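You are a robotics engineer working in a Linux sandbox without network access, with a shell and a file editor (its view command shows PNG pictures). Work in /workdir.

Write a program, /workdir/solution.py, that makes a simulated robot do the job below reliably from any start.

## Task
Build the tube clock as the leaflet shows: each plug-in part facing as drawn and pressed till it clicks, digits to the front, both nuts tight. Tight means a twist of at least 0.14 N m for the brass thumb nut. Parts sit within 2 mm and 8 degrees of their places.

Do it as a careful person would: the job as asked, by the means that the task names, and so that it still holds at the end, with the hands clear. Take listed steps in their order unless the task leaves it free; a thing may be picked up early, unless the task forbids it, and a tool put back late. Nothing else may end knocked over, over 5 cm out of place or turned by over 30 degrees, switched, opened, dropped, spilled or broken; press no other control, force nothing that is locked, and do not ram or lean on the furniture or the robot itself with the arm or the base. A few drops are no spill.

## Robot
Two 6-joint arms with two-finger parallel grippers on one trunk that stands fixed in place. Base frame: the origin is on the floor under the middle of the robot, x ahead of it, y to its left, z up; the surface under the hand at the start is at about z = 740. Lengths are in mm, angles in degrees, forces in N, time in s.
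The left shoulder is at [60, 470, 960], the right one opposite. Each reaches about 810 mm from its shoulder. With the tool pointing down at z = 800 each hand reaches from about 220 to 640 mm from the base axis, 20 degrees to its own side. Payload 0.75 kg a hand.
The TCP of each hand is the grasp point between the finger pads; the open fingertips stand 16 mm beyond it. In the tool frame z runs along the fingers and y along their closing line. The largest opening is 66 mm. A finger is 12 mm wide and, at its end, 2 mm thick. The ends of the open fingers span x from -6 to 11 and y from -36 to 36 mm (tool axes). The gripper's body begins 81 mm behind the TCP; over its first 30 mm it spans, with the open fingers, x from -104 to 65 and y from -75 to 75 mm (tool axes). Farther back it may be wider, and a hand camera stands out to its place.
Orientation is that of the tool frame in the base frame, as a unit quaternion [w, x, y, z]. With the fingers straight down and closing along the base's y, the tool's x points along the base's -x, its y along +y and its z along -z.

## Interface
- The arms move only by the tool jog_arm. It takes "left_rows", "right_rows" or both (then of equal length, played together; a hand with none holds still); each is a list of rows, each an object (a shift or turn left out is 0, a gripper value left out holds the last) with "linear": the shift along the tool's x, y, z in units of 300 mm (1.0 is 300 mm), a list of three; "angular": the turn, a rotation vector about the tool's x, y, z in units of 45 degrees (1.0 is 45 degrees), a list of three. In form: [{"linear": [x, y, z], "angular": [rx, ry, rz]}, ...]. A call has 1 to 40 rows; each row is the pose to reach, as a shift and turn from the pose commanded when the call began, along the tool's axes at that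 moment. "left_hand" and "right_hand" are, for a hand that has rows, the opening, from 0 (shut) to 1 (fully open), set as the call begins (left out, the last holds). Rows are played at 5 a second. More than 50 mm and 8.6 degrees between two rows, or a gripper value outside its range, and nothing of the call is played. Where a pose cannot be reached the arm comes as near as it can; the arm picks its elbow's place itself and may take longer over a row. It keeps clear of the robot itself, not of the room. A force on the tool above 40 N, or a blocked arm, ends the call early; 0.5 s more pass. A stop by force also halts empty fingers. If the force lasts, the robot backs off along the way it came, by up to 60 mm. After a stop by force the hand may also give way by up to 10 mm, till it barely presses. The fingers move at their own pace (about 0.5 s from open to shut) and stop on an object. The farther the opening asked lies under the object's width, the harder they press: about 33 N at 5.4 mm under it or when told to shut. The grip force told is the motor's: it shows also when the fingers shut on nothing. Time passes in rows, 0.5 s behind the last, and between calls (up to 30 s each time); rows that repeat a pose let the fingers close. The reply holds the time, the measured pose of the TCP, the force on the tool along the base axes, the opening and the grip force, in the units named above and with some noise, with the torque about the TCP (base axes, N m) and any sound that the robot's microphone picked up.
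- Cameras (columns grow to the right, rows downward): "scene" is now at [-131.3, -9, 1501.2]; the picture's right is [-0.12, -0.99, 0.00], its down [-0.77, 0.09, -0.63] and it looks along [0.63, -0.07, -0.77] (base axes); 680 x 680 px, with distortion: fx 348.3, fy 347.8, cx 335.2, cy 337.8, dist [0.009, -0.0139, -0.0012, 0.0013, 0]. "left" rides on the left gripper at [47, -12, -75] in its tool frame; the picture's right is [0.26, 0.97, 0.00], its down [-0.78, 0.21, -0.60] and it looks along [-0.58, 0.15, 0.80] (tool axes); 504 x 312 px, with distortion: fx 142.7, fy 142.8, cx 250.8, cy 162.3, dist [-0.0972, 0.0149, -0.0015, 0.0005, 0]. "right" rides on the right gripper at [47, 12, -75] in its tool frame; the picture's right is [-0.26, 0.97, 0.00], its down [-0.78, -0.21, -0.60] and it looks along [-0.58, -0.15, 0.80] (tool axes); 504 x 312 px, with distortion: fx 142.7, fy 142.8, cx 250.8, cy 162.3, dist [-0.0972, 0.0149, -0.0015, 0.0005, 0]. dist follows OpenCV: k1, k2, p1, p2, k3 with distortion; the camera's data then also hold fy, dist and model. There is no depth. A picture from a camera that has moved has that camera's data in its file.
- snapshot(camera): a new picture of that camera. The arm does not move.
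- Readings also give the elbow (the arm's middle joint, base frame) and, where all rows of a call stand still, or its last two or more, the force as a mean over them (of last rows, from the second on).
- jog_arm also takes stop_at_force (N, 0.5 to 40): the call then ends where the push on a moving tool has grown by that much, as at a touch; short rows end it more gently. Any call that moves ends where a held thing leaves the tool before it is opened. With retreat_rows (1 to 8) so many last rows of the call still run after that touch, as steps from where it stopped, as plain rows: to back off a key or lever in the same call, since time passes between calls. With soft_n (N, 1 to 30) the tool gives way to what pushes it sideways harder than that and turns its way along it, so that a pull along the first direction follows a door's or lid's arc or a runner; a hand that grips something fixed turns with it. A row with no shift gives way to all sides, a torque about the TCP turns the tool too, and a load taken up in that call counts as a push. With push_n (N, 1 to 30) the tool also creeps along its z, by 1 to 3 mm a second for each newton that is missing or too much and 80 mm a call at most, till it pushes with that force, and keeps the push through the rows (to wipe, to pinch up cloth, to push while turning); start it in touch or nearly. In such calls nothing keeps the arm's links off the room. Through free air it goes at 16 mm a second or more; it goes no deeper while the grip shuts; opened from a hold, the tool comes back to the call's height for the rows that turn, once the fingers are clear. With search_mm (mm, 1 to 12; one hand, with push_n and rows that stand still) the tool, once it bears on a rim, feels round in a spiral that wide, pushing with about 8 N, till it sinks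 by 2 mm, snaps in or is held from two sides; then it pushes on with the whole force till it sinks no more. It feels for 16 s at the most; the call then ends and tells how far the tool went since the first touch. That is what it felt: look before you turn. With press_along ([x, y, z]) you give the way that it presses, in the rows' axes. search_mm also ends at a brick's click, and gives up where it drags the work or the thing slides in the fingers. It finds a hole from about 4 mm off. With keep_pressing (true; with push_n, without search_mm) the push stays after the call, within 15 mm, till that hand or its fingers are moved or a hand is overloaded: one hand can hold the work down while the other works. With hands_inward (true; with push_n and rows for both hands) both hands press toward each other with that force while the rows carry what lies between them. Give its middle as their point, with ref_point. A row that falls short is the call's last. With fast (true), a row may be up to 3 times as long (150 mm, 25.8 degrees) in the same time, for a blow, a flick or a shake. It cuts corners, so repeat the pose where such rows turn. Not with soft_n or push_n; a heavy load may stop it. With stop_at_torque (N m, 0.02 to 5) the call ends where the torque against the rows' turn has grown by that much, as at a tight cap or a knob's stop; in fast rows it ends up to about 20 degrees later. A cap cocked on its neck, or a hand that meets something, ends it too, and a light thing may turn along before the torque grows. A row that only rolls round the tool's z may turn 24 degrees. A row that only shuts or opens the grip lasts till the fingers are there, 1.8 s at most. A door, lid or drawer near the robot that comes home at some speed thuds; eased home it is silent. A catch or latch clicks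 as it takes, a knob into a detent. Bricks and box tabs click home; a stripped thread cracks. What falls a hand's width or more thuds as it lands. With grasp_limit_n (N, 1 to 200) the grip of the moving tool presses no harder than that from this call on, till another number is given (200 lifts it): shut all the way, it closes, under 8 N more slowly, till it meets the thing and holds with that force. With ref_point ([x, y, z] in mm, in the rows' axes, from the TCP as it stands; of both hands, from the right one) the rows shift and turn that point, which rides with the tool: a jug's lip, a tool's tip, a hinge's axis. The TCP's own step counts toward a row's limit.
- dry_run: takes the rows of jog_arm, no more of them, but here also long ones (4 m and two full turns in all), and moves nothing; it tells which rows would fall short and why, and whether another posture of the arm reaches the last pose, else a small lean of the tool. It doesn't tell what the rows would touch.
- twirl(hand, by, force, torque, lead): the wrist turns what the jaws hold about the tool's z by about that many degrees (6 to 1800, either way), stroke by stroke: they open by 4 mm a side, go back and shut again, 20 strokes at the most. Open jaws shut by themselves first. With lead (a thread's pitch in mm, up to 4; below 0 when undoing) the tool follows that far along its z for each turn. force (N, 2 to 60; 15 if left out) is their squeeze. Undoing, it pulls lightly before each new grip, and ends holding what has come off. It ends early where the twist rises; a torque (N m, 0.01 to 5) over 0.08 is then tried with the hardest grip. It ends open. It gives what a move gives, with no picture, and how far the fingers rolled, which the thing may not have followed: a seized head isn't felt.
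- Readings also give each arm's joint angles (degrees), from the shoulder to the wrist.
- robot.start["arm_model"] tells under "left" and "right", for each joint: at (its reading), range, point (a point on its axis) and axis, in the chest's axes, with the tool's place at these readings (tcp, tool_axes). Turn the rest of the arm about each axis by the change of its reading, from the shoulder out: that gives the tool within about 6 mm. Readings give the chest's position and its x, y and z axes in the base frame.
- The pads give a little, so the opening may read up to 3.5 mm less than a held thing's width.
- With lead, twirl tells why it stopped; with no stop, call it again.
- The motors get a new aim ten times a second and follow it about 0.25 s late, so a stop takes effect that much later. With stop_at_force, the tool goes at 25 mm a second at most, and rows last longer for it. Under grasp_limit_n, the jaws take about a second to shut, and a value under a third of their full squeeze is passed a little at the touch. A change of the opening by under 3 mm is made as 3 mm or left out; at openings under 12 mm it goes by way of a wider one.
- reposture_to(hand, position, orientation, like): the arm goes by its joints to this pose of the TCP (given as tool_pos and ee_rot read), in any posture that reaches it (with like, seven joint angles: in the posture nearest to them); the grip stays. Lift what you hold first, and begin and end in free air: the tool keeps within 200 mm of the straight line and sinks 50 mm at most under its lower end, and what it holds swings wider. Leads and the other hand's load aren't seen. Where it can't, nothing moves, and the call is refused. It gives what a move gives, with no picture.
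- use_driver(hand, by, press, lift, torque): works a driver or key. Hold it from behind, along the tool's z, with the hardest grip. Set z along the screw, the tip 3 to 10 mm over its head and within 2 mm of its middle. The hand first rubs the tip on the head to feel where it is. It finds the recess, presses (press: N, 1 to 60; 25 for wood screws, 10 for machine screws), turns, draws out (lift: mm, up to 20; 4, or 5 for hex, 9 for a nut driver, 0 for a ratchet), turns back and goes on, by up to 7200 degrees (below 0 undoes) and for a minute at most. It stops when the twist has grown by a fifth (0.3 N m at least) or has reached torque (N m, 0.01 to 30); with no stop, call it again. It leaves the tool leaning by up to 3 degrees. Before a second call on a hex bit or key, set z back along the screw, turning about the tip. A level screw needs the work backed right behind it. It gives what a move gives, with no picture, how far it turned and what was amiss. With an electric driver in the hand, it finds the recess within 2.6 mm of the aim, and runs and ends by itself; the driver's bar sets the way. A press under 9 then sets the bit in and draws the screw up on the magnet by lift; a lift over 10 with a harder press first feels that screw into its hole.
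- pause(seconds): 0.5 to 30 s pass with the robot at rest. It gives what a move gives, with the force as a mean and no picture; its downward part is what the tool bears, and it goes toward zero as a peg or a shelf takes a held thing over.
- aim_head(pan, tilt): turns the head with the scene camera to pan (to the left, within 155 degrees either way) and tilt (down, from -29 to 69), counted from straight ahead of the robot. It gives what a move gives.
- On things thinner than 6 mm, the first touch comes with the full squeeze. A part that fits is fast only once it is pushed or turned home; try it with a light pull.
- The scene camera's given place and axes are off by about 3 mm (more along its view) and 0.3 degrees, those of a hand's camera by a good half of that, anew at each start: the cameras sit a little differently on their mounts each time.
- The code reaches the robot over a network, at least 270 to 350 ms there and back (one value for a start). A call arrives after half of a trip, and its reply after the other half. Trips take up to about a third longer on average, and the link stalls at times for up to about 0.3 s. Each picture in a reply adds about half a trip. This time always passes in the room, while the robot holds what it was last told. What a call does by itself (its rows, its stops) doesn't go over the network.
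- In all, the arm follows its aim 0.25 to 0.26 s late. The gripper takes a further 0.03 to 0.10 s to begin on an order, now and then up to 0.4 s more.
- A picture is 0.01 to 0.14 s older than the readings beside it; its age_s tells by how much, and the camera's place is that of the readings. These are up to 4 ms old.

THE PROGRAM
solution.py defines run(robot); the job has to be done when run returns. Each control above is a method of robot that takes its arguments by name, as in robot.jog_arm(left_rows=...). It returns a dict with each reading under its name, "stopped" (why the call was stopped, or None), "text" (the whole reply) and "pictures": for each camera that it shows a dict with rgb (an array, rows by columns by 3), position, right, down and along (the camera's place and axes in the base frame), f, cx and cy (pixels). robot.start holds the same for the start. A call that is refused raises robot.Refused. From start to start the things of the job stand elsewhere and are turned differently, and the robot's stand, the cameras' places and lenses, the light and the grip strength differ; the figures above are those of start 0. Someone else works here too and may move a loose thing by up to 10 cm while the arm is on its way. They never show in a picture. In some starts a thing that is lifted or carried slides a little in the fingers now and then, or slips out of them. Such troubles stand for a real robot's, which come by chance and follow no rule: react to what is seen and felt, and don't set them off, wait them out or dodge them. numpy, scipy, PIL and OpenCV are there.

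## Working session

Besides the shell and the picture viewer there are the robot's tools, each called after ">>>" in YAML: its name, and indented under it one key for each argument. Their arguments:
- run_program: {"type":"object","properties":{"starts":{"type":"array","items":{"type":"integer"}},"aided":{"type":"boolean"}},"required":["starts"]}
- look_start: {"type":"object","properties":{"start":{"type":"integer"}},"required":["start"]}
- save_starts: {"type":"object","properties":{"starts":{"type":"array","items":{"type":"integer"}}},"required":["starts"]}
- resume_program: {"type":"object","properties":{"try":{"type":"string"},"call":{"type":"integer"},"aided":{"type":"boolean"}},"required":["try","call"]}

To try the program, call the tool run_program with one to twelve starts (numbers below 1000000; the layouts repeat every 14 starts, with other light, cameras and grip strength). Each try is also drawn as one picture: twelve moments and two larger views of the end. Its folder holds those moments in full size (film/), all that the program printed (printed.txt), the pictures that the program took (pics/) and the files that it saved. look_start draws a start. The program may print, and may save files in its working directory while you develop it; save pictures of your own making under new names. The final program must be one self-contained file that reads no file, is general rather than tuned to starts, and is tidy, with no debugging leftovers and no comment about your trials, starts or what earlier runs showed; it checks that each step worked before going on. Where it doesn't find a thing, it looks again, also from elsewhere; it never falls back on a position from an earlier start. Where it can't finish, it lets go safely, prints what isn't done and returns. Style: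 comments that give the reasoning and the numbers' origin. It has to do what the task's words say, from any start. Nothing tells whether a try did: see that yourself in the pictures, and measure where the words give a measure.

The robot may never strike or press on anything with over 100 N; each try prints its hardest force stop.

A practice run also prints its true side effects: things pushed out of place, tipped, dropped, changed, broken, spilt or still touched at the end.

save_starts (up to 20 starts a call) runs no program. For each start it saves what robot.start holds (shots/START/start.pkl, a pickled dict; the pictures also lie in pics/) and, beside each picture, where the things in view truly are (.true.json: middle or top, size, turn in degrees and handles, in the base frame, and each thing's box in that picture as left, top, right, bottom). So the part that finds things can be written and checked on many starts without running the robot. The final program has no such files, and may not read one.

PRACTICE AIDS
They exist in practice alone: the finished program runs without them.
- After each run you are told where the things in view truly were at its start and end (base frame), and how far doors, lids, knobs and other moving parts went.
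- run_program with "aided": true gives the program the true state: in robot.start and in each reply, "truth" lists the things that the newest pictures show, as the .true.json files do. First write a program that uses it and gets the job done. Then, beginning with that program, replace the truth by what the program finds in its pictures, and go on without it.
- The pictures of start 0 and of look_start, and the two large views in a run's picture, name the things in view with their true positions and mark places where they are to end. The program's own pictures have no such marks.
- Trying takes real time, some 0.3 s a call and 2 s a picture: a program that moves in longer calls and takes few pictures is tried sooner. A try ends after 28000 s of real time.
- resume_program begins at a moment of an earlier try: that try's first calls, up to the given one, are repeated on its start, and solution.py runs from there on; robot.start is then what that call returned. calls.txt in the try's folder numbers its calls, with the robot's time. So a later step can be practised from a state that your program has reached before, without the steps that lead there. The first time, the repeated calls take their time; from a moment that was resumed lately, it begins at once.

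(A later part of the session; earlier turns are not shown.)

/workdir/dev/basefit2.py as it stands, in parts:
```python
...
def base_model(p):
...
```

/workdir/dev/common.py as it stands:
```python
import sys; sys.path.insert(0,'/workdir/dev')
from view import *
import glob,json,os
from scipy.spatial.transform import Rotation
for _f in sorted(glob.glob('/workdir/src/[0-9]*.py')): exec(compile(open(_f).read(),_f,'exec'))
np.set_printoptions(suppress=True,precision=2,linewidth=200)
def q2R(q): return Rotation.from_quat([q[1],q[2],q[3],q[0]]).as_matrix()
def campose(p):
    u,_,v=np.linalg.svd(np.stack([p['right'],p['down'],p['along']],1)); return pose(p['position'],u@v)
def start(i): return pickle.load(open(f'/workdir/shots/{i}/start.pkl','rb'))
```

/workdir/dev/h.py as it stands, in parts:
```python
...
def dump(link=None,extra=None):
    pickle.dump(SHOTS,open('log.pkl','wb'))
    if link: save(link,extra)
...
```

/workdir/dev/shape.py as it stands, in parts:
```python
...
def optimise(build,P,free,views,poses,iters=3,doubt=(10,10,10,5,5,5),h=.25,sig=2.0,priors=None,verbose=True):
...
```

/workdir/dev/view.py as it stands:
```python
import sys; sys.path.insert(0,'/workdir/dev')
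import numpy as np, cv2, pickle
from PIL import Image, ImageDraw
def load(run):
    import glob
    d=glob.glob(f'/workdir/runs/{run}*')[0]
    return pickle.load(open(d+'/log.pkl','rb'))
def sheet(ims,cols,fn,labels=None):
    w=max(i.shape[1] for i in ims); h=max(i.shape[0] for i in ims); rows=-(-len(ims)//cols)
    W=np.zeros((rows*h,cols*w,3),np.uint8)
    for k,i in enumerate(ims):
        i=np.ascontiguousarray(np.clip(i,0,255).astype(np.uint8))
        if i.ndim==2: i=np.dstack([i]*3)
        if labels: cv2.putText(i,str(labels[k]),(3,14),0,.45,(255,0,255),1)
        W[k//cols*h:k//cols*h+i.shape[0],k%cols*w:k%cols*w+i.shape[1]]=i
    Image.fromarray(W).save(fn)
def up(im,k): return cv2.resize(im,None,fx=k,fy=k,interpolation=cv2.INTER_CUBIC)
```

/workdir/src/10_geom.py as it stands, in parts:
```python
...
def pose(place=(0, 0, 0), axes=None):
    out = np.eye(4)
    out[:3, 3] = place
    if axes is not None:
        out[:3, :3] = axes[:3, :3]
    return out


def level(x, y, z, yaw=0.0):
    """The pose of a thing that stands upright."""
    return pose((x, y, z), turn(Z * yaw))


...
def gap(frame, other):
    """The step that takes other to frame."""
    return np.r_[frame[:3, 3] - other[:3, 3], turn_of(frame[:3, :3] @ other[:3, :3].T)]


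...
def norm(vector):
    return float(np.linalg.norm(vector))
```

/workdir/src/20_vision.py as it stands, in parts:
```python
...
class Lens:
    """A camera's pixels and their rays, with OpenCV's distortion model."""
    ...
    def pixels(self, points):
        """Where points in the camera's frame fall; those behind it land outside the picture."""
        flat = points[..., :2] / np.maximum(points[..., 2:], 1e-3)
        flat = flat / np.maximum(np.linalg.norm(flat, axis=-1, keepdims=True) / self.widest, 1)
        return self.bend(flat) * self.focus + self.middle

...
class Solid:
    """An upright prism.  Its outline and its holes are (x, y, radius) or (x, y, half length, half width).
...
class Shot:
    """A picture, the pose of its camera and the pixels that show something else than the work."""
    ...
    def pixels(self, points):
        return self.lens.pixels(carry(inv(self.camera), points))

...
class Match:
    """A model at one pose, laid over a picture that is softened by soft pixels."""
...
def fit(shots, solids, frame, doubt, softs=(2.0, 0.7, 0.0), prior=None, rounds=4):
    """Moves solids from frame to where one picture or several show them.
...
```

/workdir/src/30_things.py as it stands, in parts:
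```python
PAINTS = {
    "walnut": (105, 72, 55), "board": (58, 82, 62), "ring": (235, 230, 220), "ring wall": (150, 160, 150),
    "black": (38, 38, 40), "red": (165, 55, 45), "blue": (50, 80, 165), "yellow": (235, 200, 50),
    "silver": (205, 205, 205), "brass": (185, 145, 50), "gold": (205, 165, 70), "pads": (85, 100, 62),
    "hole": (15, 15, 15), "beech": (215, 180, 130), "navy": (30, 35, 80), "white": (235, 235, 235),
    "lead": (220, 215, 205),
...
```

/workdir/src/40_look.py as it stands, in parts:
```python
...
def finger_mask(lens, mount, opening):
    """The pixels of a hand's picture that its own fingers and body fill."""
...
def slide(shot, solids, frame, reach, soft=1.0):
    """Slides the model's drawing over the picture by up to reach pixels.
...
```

>>> resume_program:
  try: "011_start3"
  call: 68
  aided: true

```text
start 3: the program ran to its end; ended at 845 s after 234 calls; force stops 0; side effects: none; picture: runs/012_start3/film.png
truly, at the start (base frame, mm): clock base middle [342.0, 34.0, 764.0], turned -97.0 degrees; gold cover plate middle [581.0, -183.0, 753.0], turned -87.0 degrees; black sleeve middle [531.0, -321.0, 749.0], turned -61.0 degrees; black sleeve middle [402.0, -107.0, 749.0], turned -158.0 degrees; controller chip middle [601.0, -464.0, 744.0], turned -64.0 degrees; red power module middle [513.0, -164.0, 748.0], turned 82.0 degrees; blue timer module middle [401.0, -186.0, 746.0], turned -144.0 degrees; brass thumb nut middle [591.0, -337.0, 746.0], turned -116.0 degrees; brass thumb nut middle [668.0, -280.0, 746.0], turned -100.0 degrees; digit tube middle [472.0, 145.0, 778.0], turned -83.0 degrees; digit tube middle [471.0, 99.0, 778.0], turned -105.0 degrees; digit tube middle [470.0, 53.0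, 778.0], turned -66.0 degrees; digit tube middle [524.0, 144.0, 778.0], turned -96.0 degrees; digit tube middle [523.0, 98.0, 778.0], turned -79.0 degrees; digit tube middle [522.0, 52.0, 778.0], turned -119.0 degrees; tube rack middle [497.0, 99.0, 748.0], turned -91.0 degrees
truly, at the end (base frame, mm): clock base middle [342.0, 34.0, 764.0], turned -97.0 degrees; gold cover plate middle [581.0, -183.0, 753.0], turned -87.0 degrees; black sleeve middle [531.0, -321.0, 749.0], turned -61.0 degrees; black sleeve middle [402.0, -107.0, 749.0], turned -158.0 degrees; controller chip middle [601.0, -464.0, 744.0], turned -64.0 degrees; red power module middle [513.0, -164.0, 748.0], turned 82.0 degrees; blue timer module middle [401.0, -186.0, 746.0], turned -144.0 degrees; brass thumb nut middle [591.0, -337.0, 746.0], turned -116.0 degrees; brass thumb nut middle [668.0, -280.0, 746.0], turned -100.0 degrees; digit tube middle [472.0, 145.0, 778.0], turned -83.0 degrees; digit tube middle [471.0, 99.0, 778.0], turned -105.0 degrees; digit tube middle [470.0, 53.0, 778.0], turned -66.0 degrees; digit tube middle [524.0, 144.0, 778.0], turned -96.0 degrees; digit tube middle [523.0, 98.0, 778.0], turned -79.0 degrees; digit tube middle [522.0, 52.0, 778.0], turned -119.0 degrees; key switch middle [483.0, -501.0, 748.0], turned -81.0 degrees
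```

```bash
cd /workdir/dev; export OMP_NUM_THREADS=1 OPENBLAS_NUM_THREADS=1; grep -v "^[a-z ]* [0-9]* \[" ../runs/012*/out.txt; cat >> common.py <<'EOF'
_S3=start(3); LENS={s:Lens(_S3['pictures'][s]) for s in ('left','right')}
def shot_of(d,lens=None):
    lens=lens or LENS[d['side']]
    return Shot(d['rgb'],lens,d['camera'],finger_mask(lens,d['mount'],d['opening']))
def crop(sh,p,r,size=240):
    c=sh.pixels(np.array(p,float)); k=size/(2*r*143/norm(np.array(p)-sh.camera[:3,3]))
    return cv2.warpAffine(sh.image,np.array([[k,0,size/2-k*c[0]],[0,k,size/2-k*c[1]]]),(size,size),flags=cv2.INTER_CUBIC)
EOF
python -c "
from common import *
S=load('012'); P={'controller chip':(601,-464,744),'red power module':(513,-164,748),'blue timer module':(401,-186,746),'round buzzer':(660,-221,746),'black sleeve':(402,-107,749),'brass thumb nut':(591,-337,746)}
print([(i,d['tag']) for i,d in enumerate(S)][36:])
sheet([np.clip(crop(shot_of(d),P[d['tag']],22,230)/255,0,1)**.75*255 for d in S if d['tag'] in P],6,'/workdir/v/a.png',list(range(36)))
sheet([d['rgb'][:220] for d in S if d['tag']=='plate'],3,'/workdir/v/b.png')
"
```

```text
saved at call 302
[(36, 'plate'), (37, 'plate'), (38, 'plate'), (39, 'plate'), (40, 'plate'), (41, 'plate'), (42, 'plate'), (43, 'plate'), (44, 'base'), (45, 'base'), (46, 'base'), (47, 'base'), (48, 'base'), (49, 'base'), (50, 'base'), (51, 'base'), (52, 'base'), (53, 'base'), (54, 'base'), (55, 'base'), (56, 'base'), (57, 'base'), (58, 'base'), (59, 'base'), (60, 'base'), (61, 'base'), (62, 'tube'), (63, 'tube'), (64, 'tube'), (65, 'tube'), (66, 'tube'), (67, 'tube'), (68, 'tube'), (69, 'tube'), (70, 'rack'), (71, 'rack'), (72, 'rack'), (73, 'rack')]
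```

View /workdir/v/a.png

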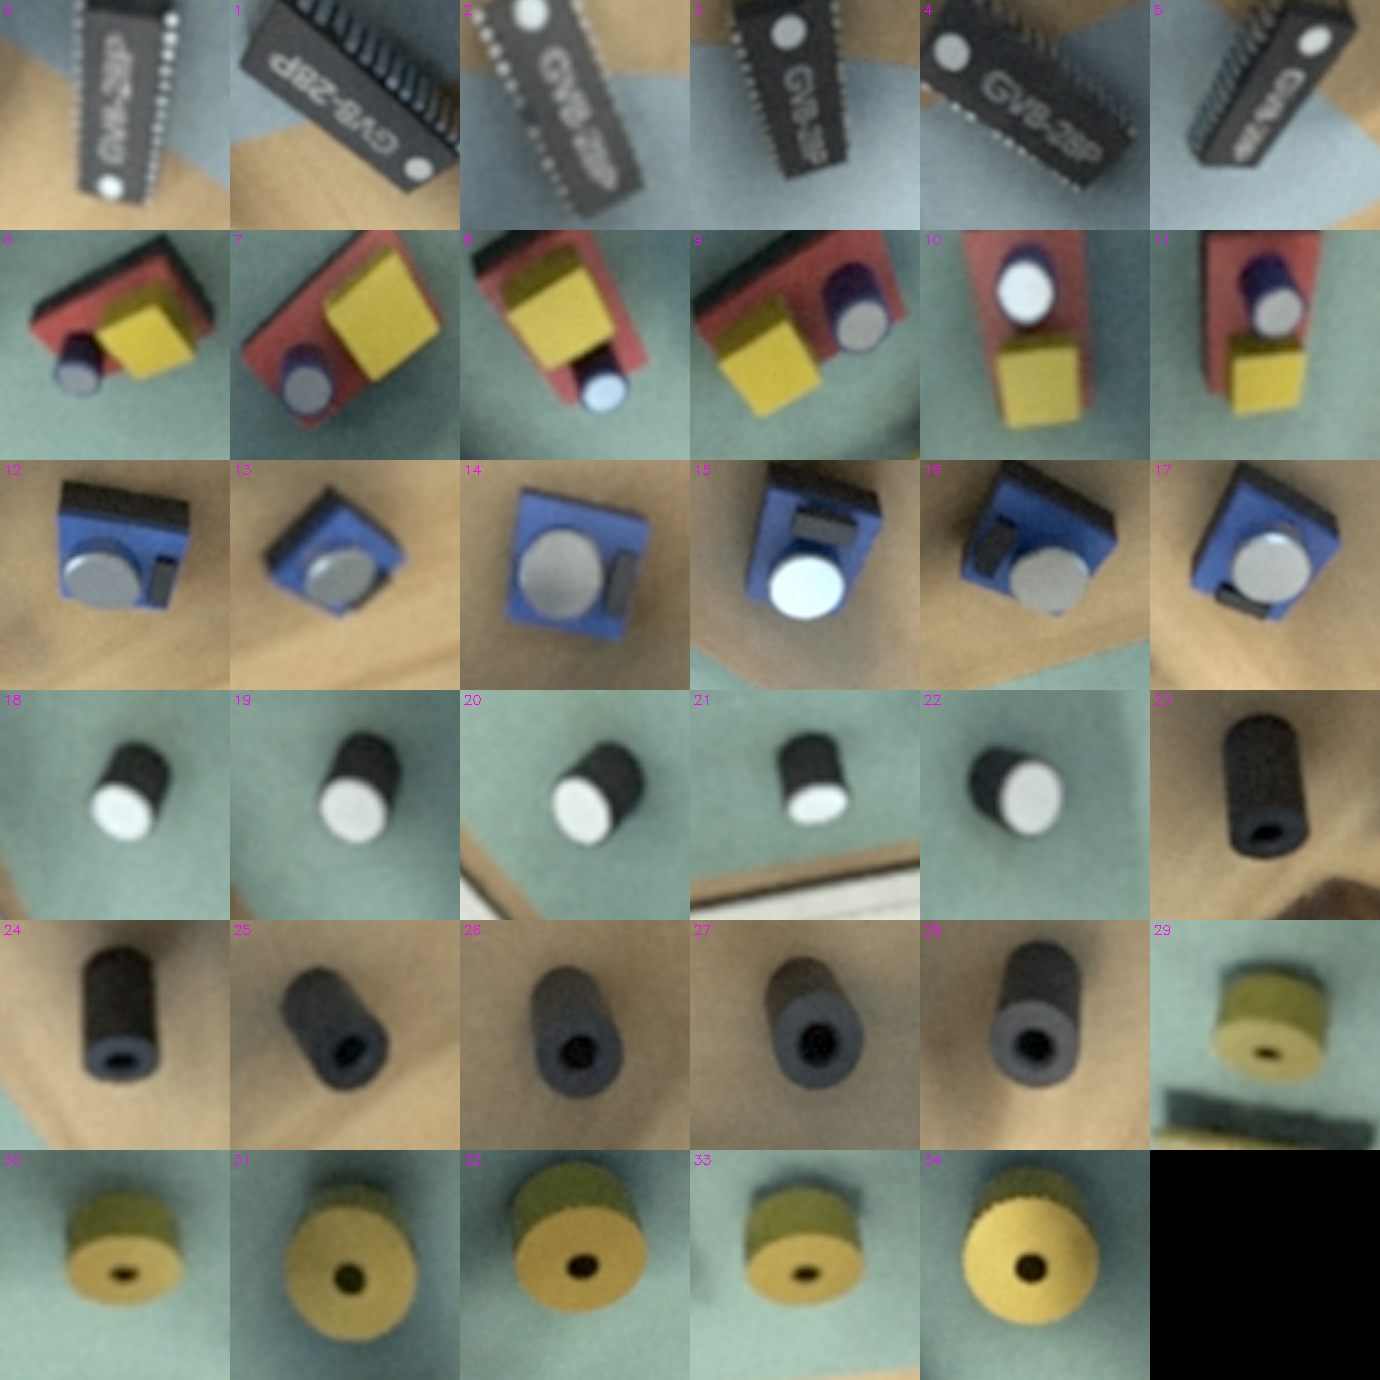

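View /workdir/v/b.png

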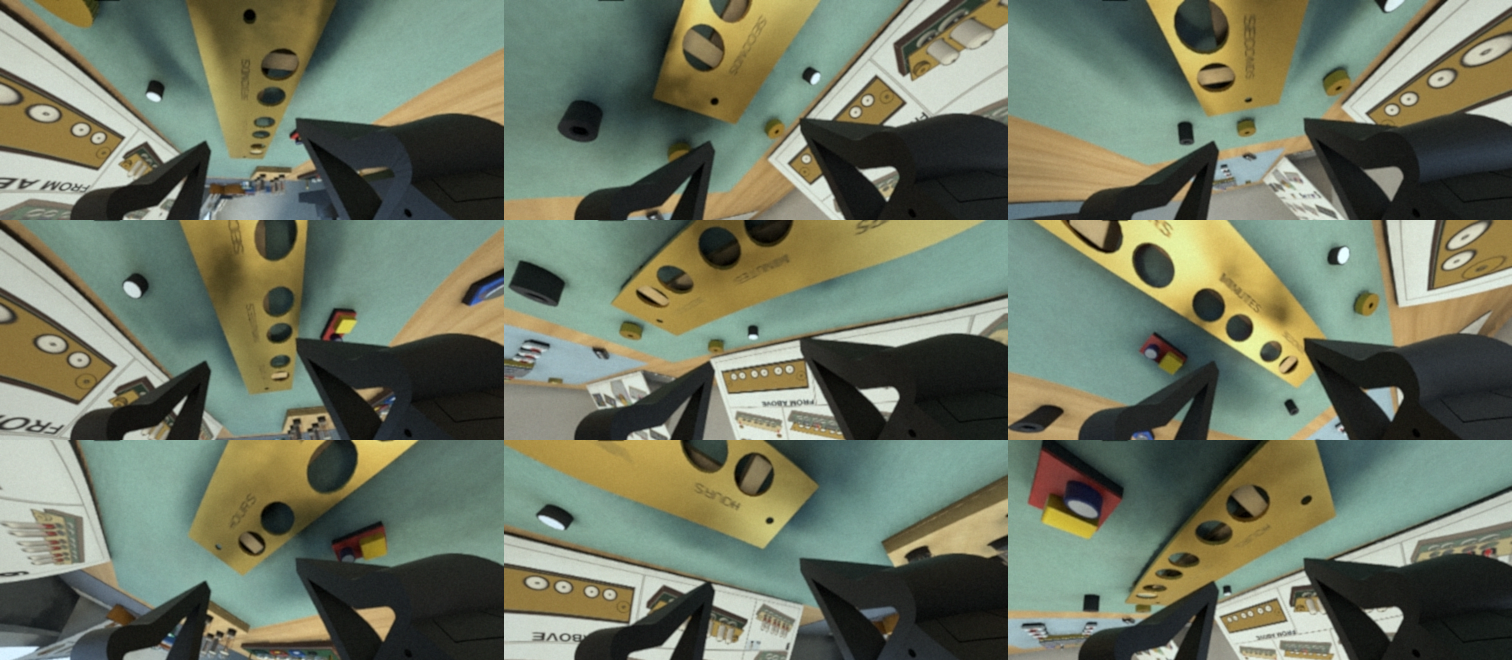

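```bash
cd /workdir/dev; export OMP_NUM_THREADS=1 OPENBLAS_NUM_THREADS=1; python -c "
from common import *
S=load('012')
print([(i,d['tag']) for i,d in enumerate(S)][33:37])
T=[(472,145,778)]*4+[(470,53,778)]*4
sheet([np.clip(crop(shot_of(d),p,45,380)/255,0,1)**.8*255 for d,p in zip(S[62:70],T)],4,'/workdir/v/a.png',list(range(62,70)))
sheet([up(S[i]['rgb'][:200,60:440],2) for i in (70,71,72,73,52,55)],2,'/workdir/v/b.png')
"
```

```text
[(33, 'brass thumb nut'), (34, 'brass thumb nut'), (35, 'plate'), (36, 'plate')]
```

View /workdir/v/a.png

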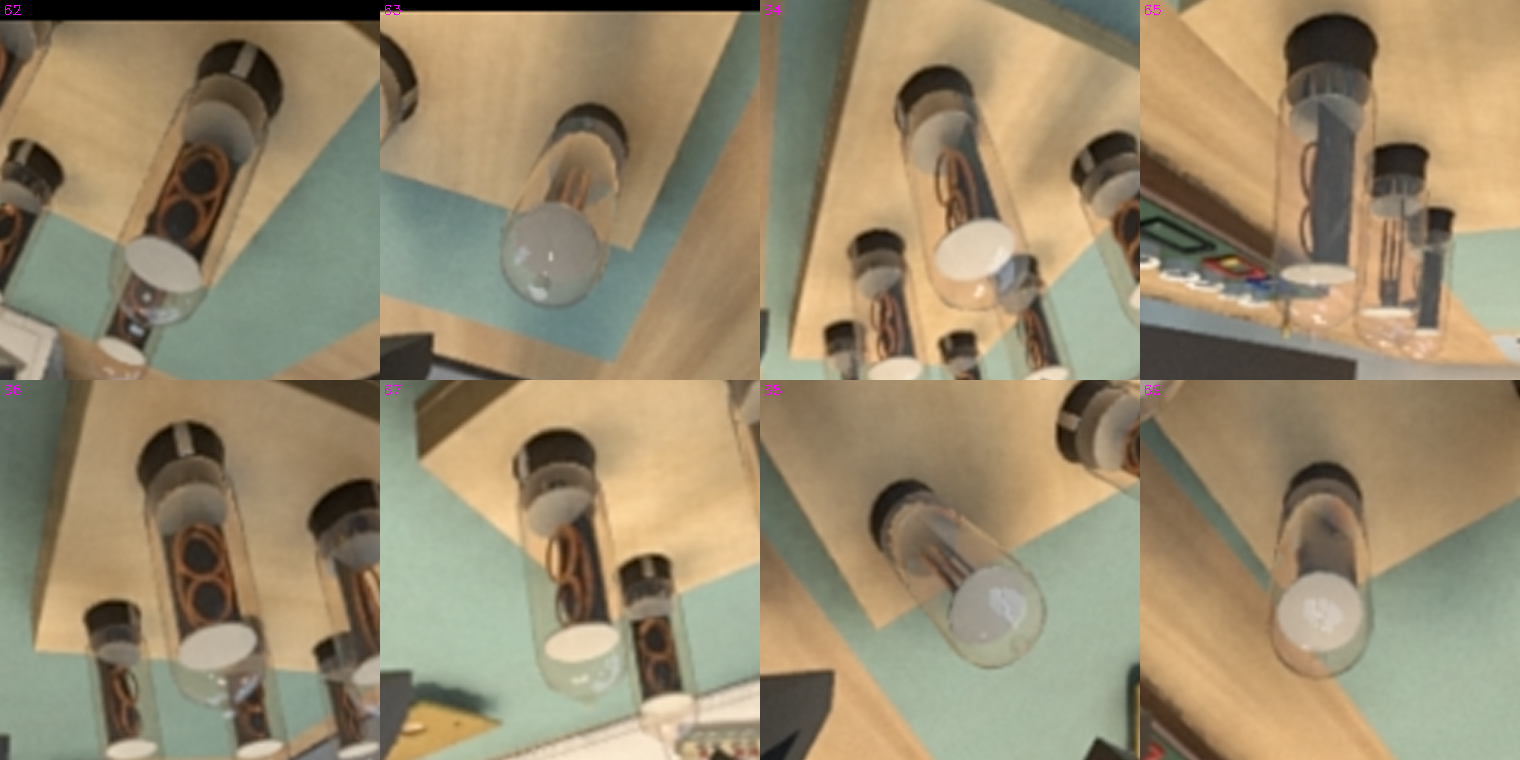

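View /workdir/v/b.png

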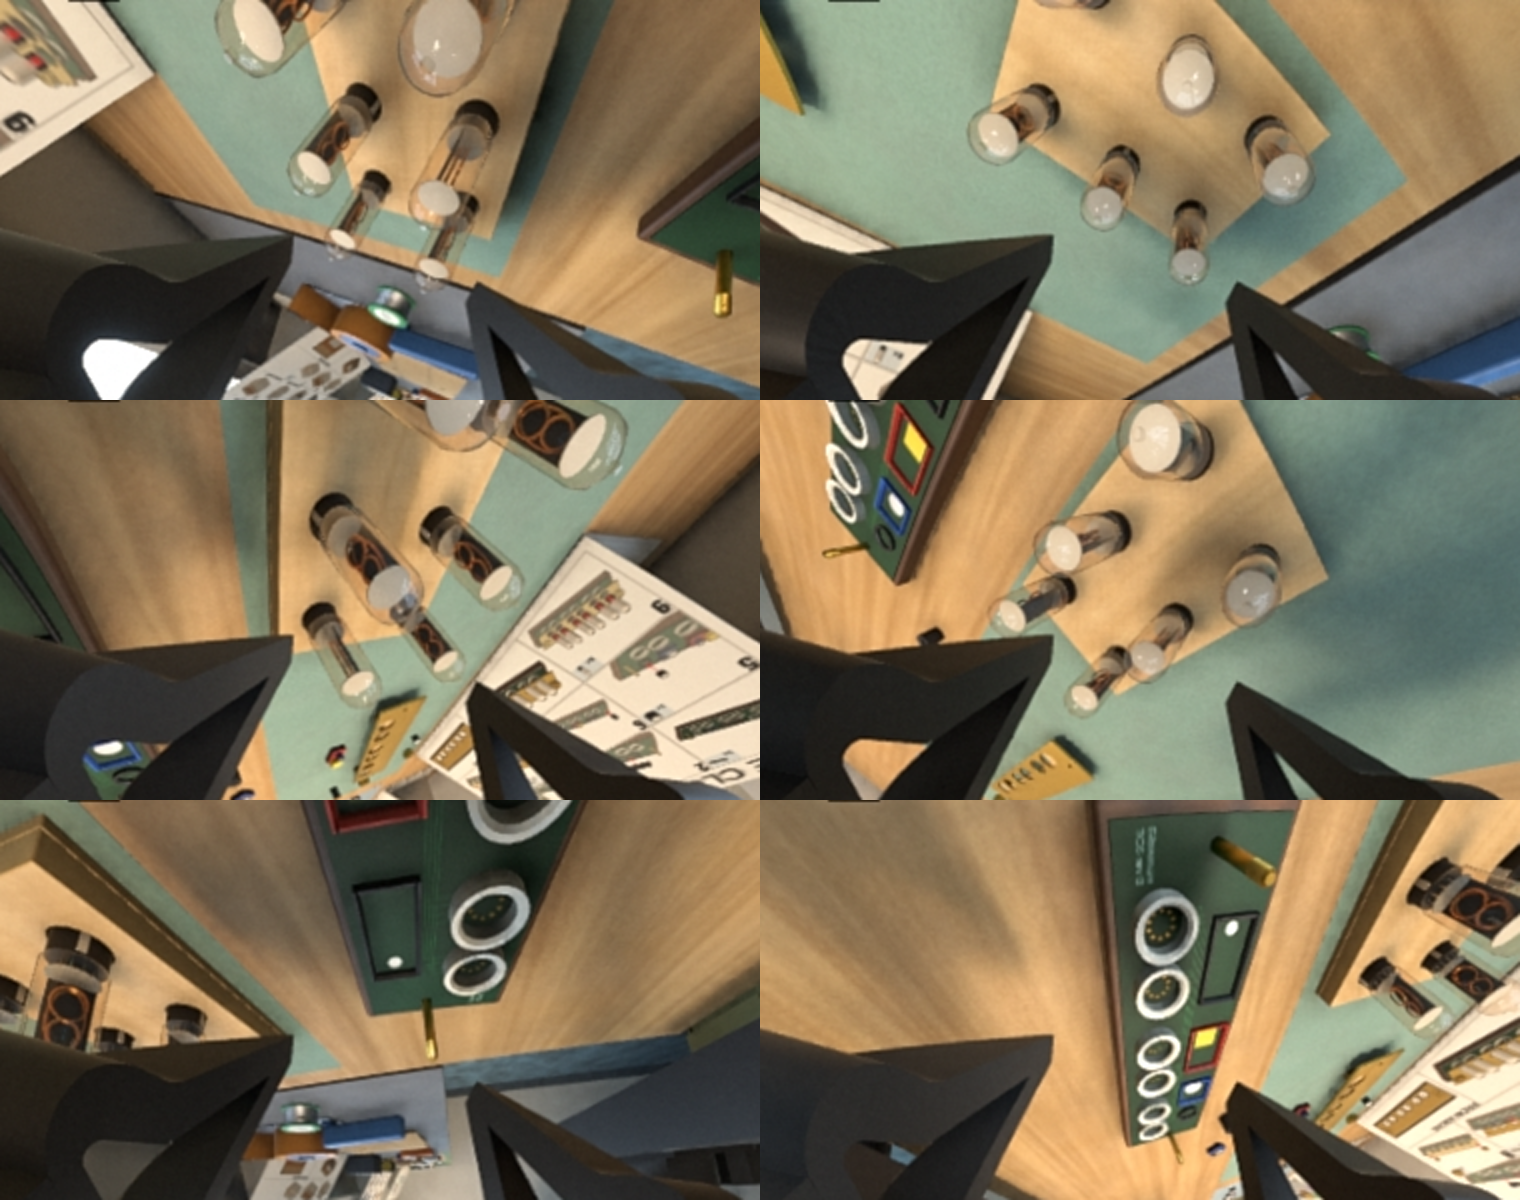

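```bash
cd /workdir/dev; export OMP_NUM_THREADS=1 OPENBLAS_NUM_THREADS=1; cat > parts.py <<'EOF'
from common import *
from shape import optimise
PAINTS.update(legs=(110,110,110),print=(90,90,90),grey=(60,60,62))
def chip(p): return [Solid((0,0,p['l'],p['w']),p['lo'],p['h'],'black'),Solid((0,0,p['ll'],p['lw']),p['lo2'],p['lh'],'legs',holes=[(0,0,30,p['w']-.05)]),Solid((p['dx'],0,p['dr']),p['h'],p['h']+.1,'white'),Solid((p['tx'],0,p['tl'],p['tw']),p['h'],p['h']+.1,'print')]
def red(p): return [Solid((0,0,p['l2'],p['w2']),0,p['a'],'black'),Solid((0,0,p['l'],p['w']),p['a'],p['b'],'red'),Solid((p['yx'],0,p['yl'],p['yw']),p['b'],p['yh'],'yellow'),Solid((p['cx'],p['cy'],p['cr']),p['b'],p['ch'],'navy'),Solid((p['cx'],p['cy'],p['tr']),p['ch'],p['ch']+.1,'silver')]
def blue(p): return [Solid((0,0,p['l2'],p['w2']),0,p['a'],'black'),Solid((0,0,p['l'],p['w']),p['a'],p['b'],'blue'),Solid((p['cx'],0,p['cr']),p['b'],p['ch'],'silver'),Solid((p['kx'],0,p['kl'],p['kw']),p['b'],p['kh'],'grey')]
def buzz(p): return [Solid((0,0,p['r']),0,p['h'],'black'),Solid((0,0,p['t']),p['h'],p['h']+.1,'white')]
def sleeve(p): return [Solid((0,0,p['r']),0,p['h'],'grey','black',[(0,0,p['i'])],'hole'),Solid((0,0,p['i']+.1),0,3,'hole')]
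def nut(p): return [Solid((0,0,p['r']),p['lo'],p['h'],'brass','brass',[(0,0,p['i'])],'hole'),Solid((0,0,p['i']+.1),0,p['lo']+1,'hole')]
def plate(p):
    H=[(s*p[k],p['ry'],p['r']) for k in ('r1','r2','r3') for s in (1,-1)]+[(s*p['sx'],p['sy'],p['sr']) for s in (1,-1)]
    return [Solid((0,0,p['l'],p['w']),0,p['h'],'gold',holes=H)]+[Solid((s*p['rx'],0,p['rw'],25),-12,0,'beech') for s in (1,-1)]+[Solid((s*p['sx'],p['sy'],p['sr']+.2),-1,0,'hole') for s in (1,-1)]
JOBS={'controller chip':(chip,dict(l=18,w=7,lo=1,h=8,ll=17.5,lw=8,lo2=0.5,lh=5.5,dx=-14.3,dr=2.8,tx=3,tl=12,tw=2.5),['l'],level(601,-464,740,-64)),
'red power module':(red,dict(l=15,w=9,l2=15,w2=9,a=5,b=7,yx=-7,yl=6.3,yw=6.3,yh=16,cx=8.5,cy=0,cr=4,ch=16,tr=3.5),['l'],level(513,-164,740,82)),
'blue timer module':(blue,dict(l=10,w=9,l2=10,w2=9,a=5,b=7,cx=-2.6,cr=6.2,ch=11,kx=7,kl=1.8,kw=5,kh=9),['l'],level(401,-186,740,-144)),
'round buzzer':(buzz,dict(r=6,h=12,t=5.6),['r'],level(660,-221,740,0)),
'black sleeve':(sleeve,dict(r=7,h=19,i=3),['r'],level(402,-107,740,0)),
'brass thumb nut':(nut,dict(r=10.4,h=13,i=2.4,lo=1),['r'],level(591,-337,740,0)),
'plate':(plate,dict(l=108,w=29,h=3,r1=13,r2=48.2,r3=74.5,ry=-14.2,r=10.5,sx=99,sy=4,sr=2.5,rx=74,rw=6),['l'],level(581,-183,752,-87))}
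if __name__=='__main__':
  S=load('012')
  for name in sys.argv[1:]:
    name=[k for k in JOBS if name in k][0]; build,P,fixed,F0=JOBS[name]; V=[shot_of(d) for d in S if d['tag']==name]; Fs=[]
    for sh in V:
        s,F=slide(sh,build(P),F0,14,1.); m=fit(sh,build(P),pose(F[:3,3],F0),[3,3,3,.3,.3,1],(2,1,0),prior=F0); Fs.append(m.frame)
    P,Fs=optimise(build,P,[k for k in P if k not in fixed],V,Fs,iters=5 if name!='plate' else 3,doubt=(3,3,3,.3,.3,1),priors=[F0]*len(V),h=.2,verbose=False)
    ims=[]
    for sh,F in zip(V,Fs):
        m=Match(sh,build(P),F); print(name,round(m.score,3),gap(F,F0))
        k=min(200/max(m.image.shape[:2]),9); ims+=[cv2.resize(x,None,fx=k,fy=k,interpolation=cv2.INTER_CUBIC) for x in (m.image,m.drawn)]
    sheet(ims[::2]+ims[1::2],len(V),f'/workdir/v/{name.split()[-1]}{name[0]}.png')
EOF
(timeout 550 python parts.py plate > o1.txt 2>&1 &) ; timeout 550 python parts.py chip red blue buzzer sleeve nut; sleep 20; cat o1.txt
```

```text
{'w': 6.72, 'lo': 1.71, 'h': 7.91, 'll': 18.04, 'lw': 7.85, 'lo2': 0.23, 'lh': 5.16, 'dx': -14.8, 'dr': 2.55, 'tx': 3.15, 'tl': 11.89, 'tw': 2.27}
sd>0.1 {'lo': 0.16, 'h': 0.12, 'lo2': 0.15, 'lh': 0.13}
controller chip 0.752 [-0.71  2.57 -6.27  0.31  0.59  0.6 ]
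controller chip 0.617 [-0.73  1.29 -5.27 -0.94  0.89  0.09]
controller chip 0.732 [ 0.21  1.21 -7.12 -0.4  -0.34  0.76]
controller chip 0.785 [ 0.82 -0.89 -6.88 -1.15 -0.3   0.44]
controller chip 0.608 [-1.49 -1.09 -8.66 -0.52  0.33  0.96]
controller chip 0.865 [ 0.89  1.   -5.7  -0.7   0.55 -0.29]
{'w': 9.11, 'l2': 15.16, 'w2': 9.1, 'a': 4.96, 'b': 6.92, 'yx': -7.27, 'yl': 6.33, 'yw': 6.48, 'yh': 14.66, 'cx': 8.15, 'cy': 0.01, 'cr': 4.44, 'ch': 15.72, 'tr': 3.86}
sd>0.1 {}
red power module 0.871 [-1.65  1.96 -5.35  0.19  0.89 -0.23]
red power module 0.82 [-0.43  0.5  -4.14  0.41  0.93 -0.18]
red power module 0.884 [-0.3   1.12 -4.53 -0.03 -0.22 -0.57]
red power module 0.855 [-0.05  1.11 -4.61  0.74  0.09  0.06]
red power module 0.881 [-0.03  0.82 -4.55  0.16  0.11 -0.28]
red power module 0.914 [ 0.83 -0.32 -5.49  0.24 -0.   -0.48]
{'w': 8.95, 'l2': 9.97, 'w2': 8.99, 'a': 5.27, 'b': 6.96, 'cx': -2.54, 'cr': 6.32, 'ch': 10.81, 'kx': 7.39, 'kl': 1.86, 'kw': 4.79, 'kh': 9.28}
sd>0.1 {}
blue timer module 0.712 [-0.79  0.02 -2.9   0.15  0.66  0.17]
blue timer module 0.803 [-0.68 -0.03 -3.05  0.23  0.38 -0.31]
blue timer module 0.746 [-0.06  0.07 -2.35  0.42  0.56  0.35]
blue timer module 0.872 [-1.49 -0.59 -2.77 -0.74  0.91  0.37]
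blue timer module 0.74 [-1.01  0.52 -3.02 -0.48 -0.36  0.72]
blue timer module 0.81 [-0.31  0.45 -2.82  0.21  0.87  0.45]
{'h': 11.89, 't': 5.49}
sd>0.1 {}
round buzzer 0.971 [ 0.72  3.84 -8.42  0.   -0.31  0.  ]
round buzzer 0.968 [ 1.32  3.53 -9.42  0.16 -0.13  0.  ]
round buzzer 0.97 [ 2.35  1.42 -8.26  0.08 -0.28 -0.04]
round buzzer 0.974 [ 3.86  2.62 -8.11 -0.02 -0.57  0.35]
round buzzer 0.975 [ 1.19 -0.44 -8.93 -0.43 -0.2  -0.84]
{'h': 19.26, 'i': 3.19}
sd>0.1 {}
black sleeve 0.121 [-1.53  2.04  2.41 -0.03  0.31  0.  ]
black sleeve 0.961 [-0.53  1.9  -5.8   0.35 -0.04  0.  ]
black sleeve -0.302 [-9.05  1.41  0.37  0.17 -0.08  0.  ]
black sleeve 0.864 [-0.53  0.8  -4.43  0.44  0.53 -0.66]
black sleeve 0.876 [-1.02  1.14 -4.    0.06 -0.27 -0.85]
black sleeve 0.908 [-0.17  0.99 -4.82 -0.72  0.22  0.22]
{'h': 12.2, 'i': 2.6, 'lo': 0.46}
sd>0.1 {'h': 0.16, 'lo': 0.16}
brass thumb nut 0.814 [-0.78  0.33 -2.98 -0.13 -0.38 -0.26]
brass thumb nut 0.869 [-1.33  0.99 -3.93  0.23  0.08  0.  ]
brass thumb nut 0.802 [-0.91  0.91 -2.86  0.26  0.06  0.  ]
brass thumb nut 0.799 [-1.42  1.97 -3.56 -0.21  0.55  0.07]
brass thumb nut 0.85 [ 0.01  1.32 -3.56 -0.23 -0.21  0.  ]
brass thumb nut 0.759 [ 0.08  1.77 -2.82 -0.25 -0.35 -0.54]
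```

```bash
cd /workdir/dev; export OMP_NUM_THREADS=1 OPENBLAS_NUM_THREADS=1; sleep 45; cat o1.txt; python - <<'EOF'
from common import *
ims=[np.array(Image.open(f'/workdir/v/{n}.png')) for n in ('chipc','moduler','moduleb','nutb')]
sheet([cv2.resize(i,None,fx=.62,fy=.62,interpolation=cv2.INTER_AREA) for i in ims],2,'/workdir/v/a.png')
EOF
```

```text
{'w': 29.03, 'h': 2.69, 'r1': 13.03, 'r2': 48.12, 'r3': 74.18, 'ry': -14.08, 'r': 10.52, 'sx': 97.96, 'sy': 4.11, 'sr': 2.56, 'rx': 73.78, 'rw': 5.9}
sd>0.1 {}
plate 0.453 [-0.99  0.8  -4.61 -0.25  0.12  0.05]
plate 0.448 [-1.72  1.93 -4.08 -0.77  0.96 -0.  ]
plate 0.268 [-0.14  1.04 -2.82 -0.07  3.71  0.2 ]
plate 0.648 [-0.35  0.56 -3.98 -0.46  0.64  0.1 ]
plate 0.64 [-0.82  1.47 -4.16 -0.28  0.44  0.16]
plate 0.673 [-0.25  1.07 -3.67  0.06  2.02  0.28]
plate 0.594 [-0.06  0.35 -3.54 -0.52  0.68  0.22]
plate 0.615 [-0.38  0.99 -4.1   0.11  0.13  0.52]
plate 0.261 [-1.37  1.85 -3.47 -0.19 -0.4   0.44]
```

View /workdir/v/a.png

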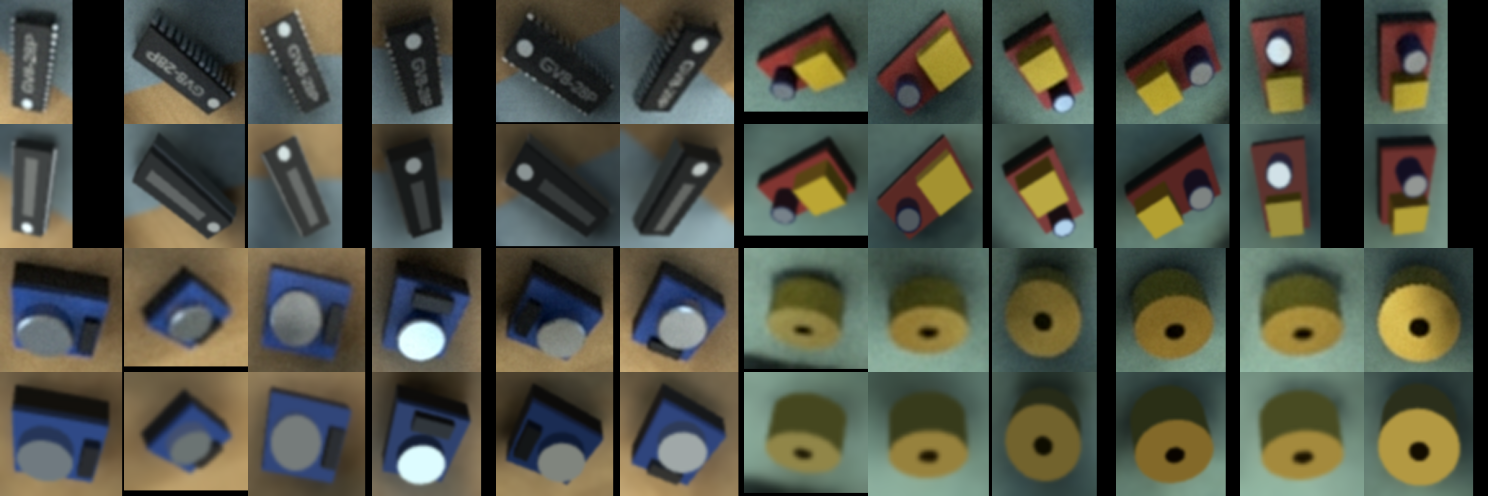

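```bash
cd /workdir/dev; export OMP_NUM_THREADS=1 OPENBLAS_NUM_THREADS=1; cat > basefit3.py <<'EOF'
from basefit2 import *
P=pickle.load(open('baseP.pkl','rb'))
for k in ('px','cx','rx','bx','zx','dot','yx','sx','sy','cl','rl','bl','wl'): P[k]=P[k]/1.007
P.update(r1=13,r2=48,r3=74,ry=-14,stx=98,sty=4)
S=load('012'); V=[shot_of(d) for d in S if d['tag']=='base']; B=level(342,34,740,-97)
half=int(sys.argv[1]); V=V[half::2]; Fs=[]
for sh in V:
    m=fit(sh,base_model(P),B,[3,3,3,.4,.4,1],(3,1.5,.7,0)); Fs.append(m.frame); print(round(m.score,2),gap(m.frame,B),flush=True)
free=[k for k in P if k not in ('pcb','rb','ch','sc','pz','r1','r2','r3','ry','stx','pad','thr','dr','yl','yw','sr')]
P,Fs=optimise(base_model,P,free,V,Fs,iters=3,doubt=(3,3,3,.25,.25,1),priors=[B]*len(V))
for F in Fs: print(gap(F,B))
pickle.dump(P,open(f'baseP{half}.pkl','wb'))
EOF
(timeout 570 python basefit3.py 0 > o1.txt 2>&1 &) ; timeout 570 python basefit3.py 1; sleep 5; cat o1.txt
```

```text
0.88 [-0.04  0.69  1.25  0.01 -0.9   0.2 ]
0.81 [-0.94  0.95  1.29 -0.14  0.57  0.62]
0.87 [-0.09  0.89  0.38  0.01 -0.98  0.25]
0.86 [ 0.13  1.53  1.11 -0.22  0.82  0.59]
0.72 [-1.6   0.42  1.65  0.09  0.7  -0.13]
0.78 [-0.03 -0.68  1.47 -0.24  0.08 -0.35]
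0.81 [-0.32  0.57  1.05 -0.38 -0.6   0.09]
0.81 [-1.3   0.17  1.88  0.05  1.02 -0.2 ]
0.85 [0.12 1.26 1.23 0.1  0.13 0.07]
score 0.821 step 0.37
score 0.831 step 0.29
score 0.834 step 0.22
{'wood': 9.87, 'px': 105.03, 'py': 31.91, 'ro': 11.93, 'ri': 8.58, 'rh': 19.39, 'sy': 17.22, 'cx': -55.03, 'rx': -1.81, 'bx': 40.2, 'zx': 69.93, 'sh': 15.65, 'cl': 18.69, 'cw': 8.46, 'rl': 15.67, 'rw': 9.69, 'bl': 10.71, 'bw': 9.75, 'zr': 6.71, 'wall': 1.62, 'dot': -69.01, 'yx': -8.8, 'sx': 37.73, 'sty': 4.16, 'str': 2.06, 'wl': 109.17, 'ww': 34.44, 'ro2': 10.79, 'rc': 17.94, 'top': 48.0}
sd>0.1 {}
[ 0.05  0.54  1.74 -0.06 -0.8   0.25]
[-1.    0.91  1.67 -0.16  0.55  0.63]
[-0.08  0.71  0.85  0.03 -0.9   0.23]
[ 0.05  1.56  1.42 -0.2   0.76  0.59]
[-1.63  0.42  2.03  0.1   0.68 -0.1 ]
[-0.16 -0.44  2.01 -0.18  0.03 -0.31]
[-0.26  0.59  1.42 -0.36 -0.54  0.11]
[-1.43  0.19  2.29  0.08  0.93 -0.18]
[0.15 1.34 1.62 0.12 0.13 0.04]
0.84 [-0.41  0.47  0.6  -0.2  -0.74  0.31]
0.84 [-0.57  0.93  0.99 -0.04  0.39  0.71]
0.86 [ 0.08  1.56  0.97 -0.16  0.7   0.58]
0.78 [-0.38  0.62  0.97 -0.12  0.55  0.54]
0.75 [-1.45  1.8   0.47  0.01 -0.79 -0.34]
0.86 [-2.    0.17  1.5   0.25  0.79 -0.29]
0.79 [-0.85  0.89  0.5  -0.1  -0.18  0.03]
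0.82 [-0.88  0.09  1.3   0.18  0.43 -0.11]
0.81 [-0.46  1.08  0.69 -0.3  -0.48  0.04]
score 0.819 step 0.28
score 0.832 step 0.22
score 0.838 step 0.25
{'wood': 10.02, 'px': 105.11, 'py': 31.4, 'ro': 11.96, 'ri': 8.55, 'rh': 19.45, 'sy': 17.22, 'cx': -55.1, 'rx': -1.95, 'bx': 40.13, 'zx': 70.17, 'sh': 15.56, 'cl': 18.64, 'cw': 8.52, 'rl': 15.63, 'rw': 9.71, 'bl': 10.75, 'bw': 9.67, 'zr': 6.85, 'wall': 1.6, 'dot': -69.0, 'yx': -8.87, 'sx': 37.69, 'sty': 4.11, 'str': 1.93, 'wl': 109.19, 'ww': 34.39, 'ro2': 10.54, 'rc': 17.98, 'top': 48.15}
sd>0.1 {}
[-0.47  0.2   0.92 -0.25 -0.65  0.29]
[-0.73  0.85  1.32 -0.07  0.36  0.67]
[ 0.05  1.5   1.25 -0.15  0.59  0.58]
[-0.41  0.61  1.28 -0.16  0.55  0.57]
[-1.42  1.61  0.85 -0.05 -0.55 -0.26]
[-2.08  0.21  1.74  0.22  0.76 -0.28]
[-0.77  1.19  0.94 -0.05 -0.19  0.03]
[-0.9  -0.    1.64  0.16  0.39 -0.14]
[-0.39  1.01  1.07 -0.25 -0.43  0.06]
```

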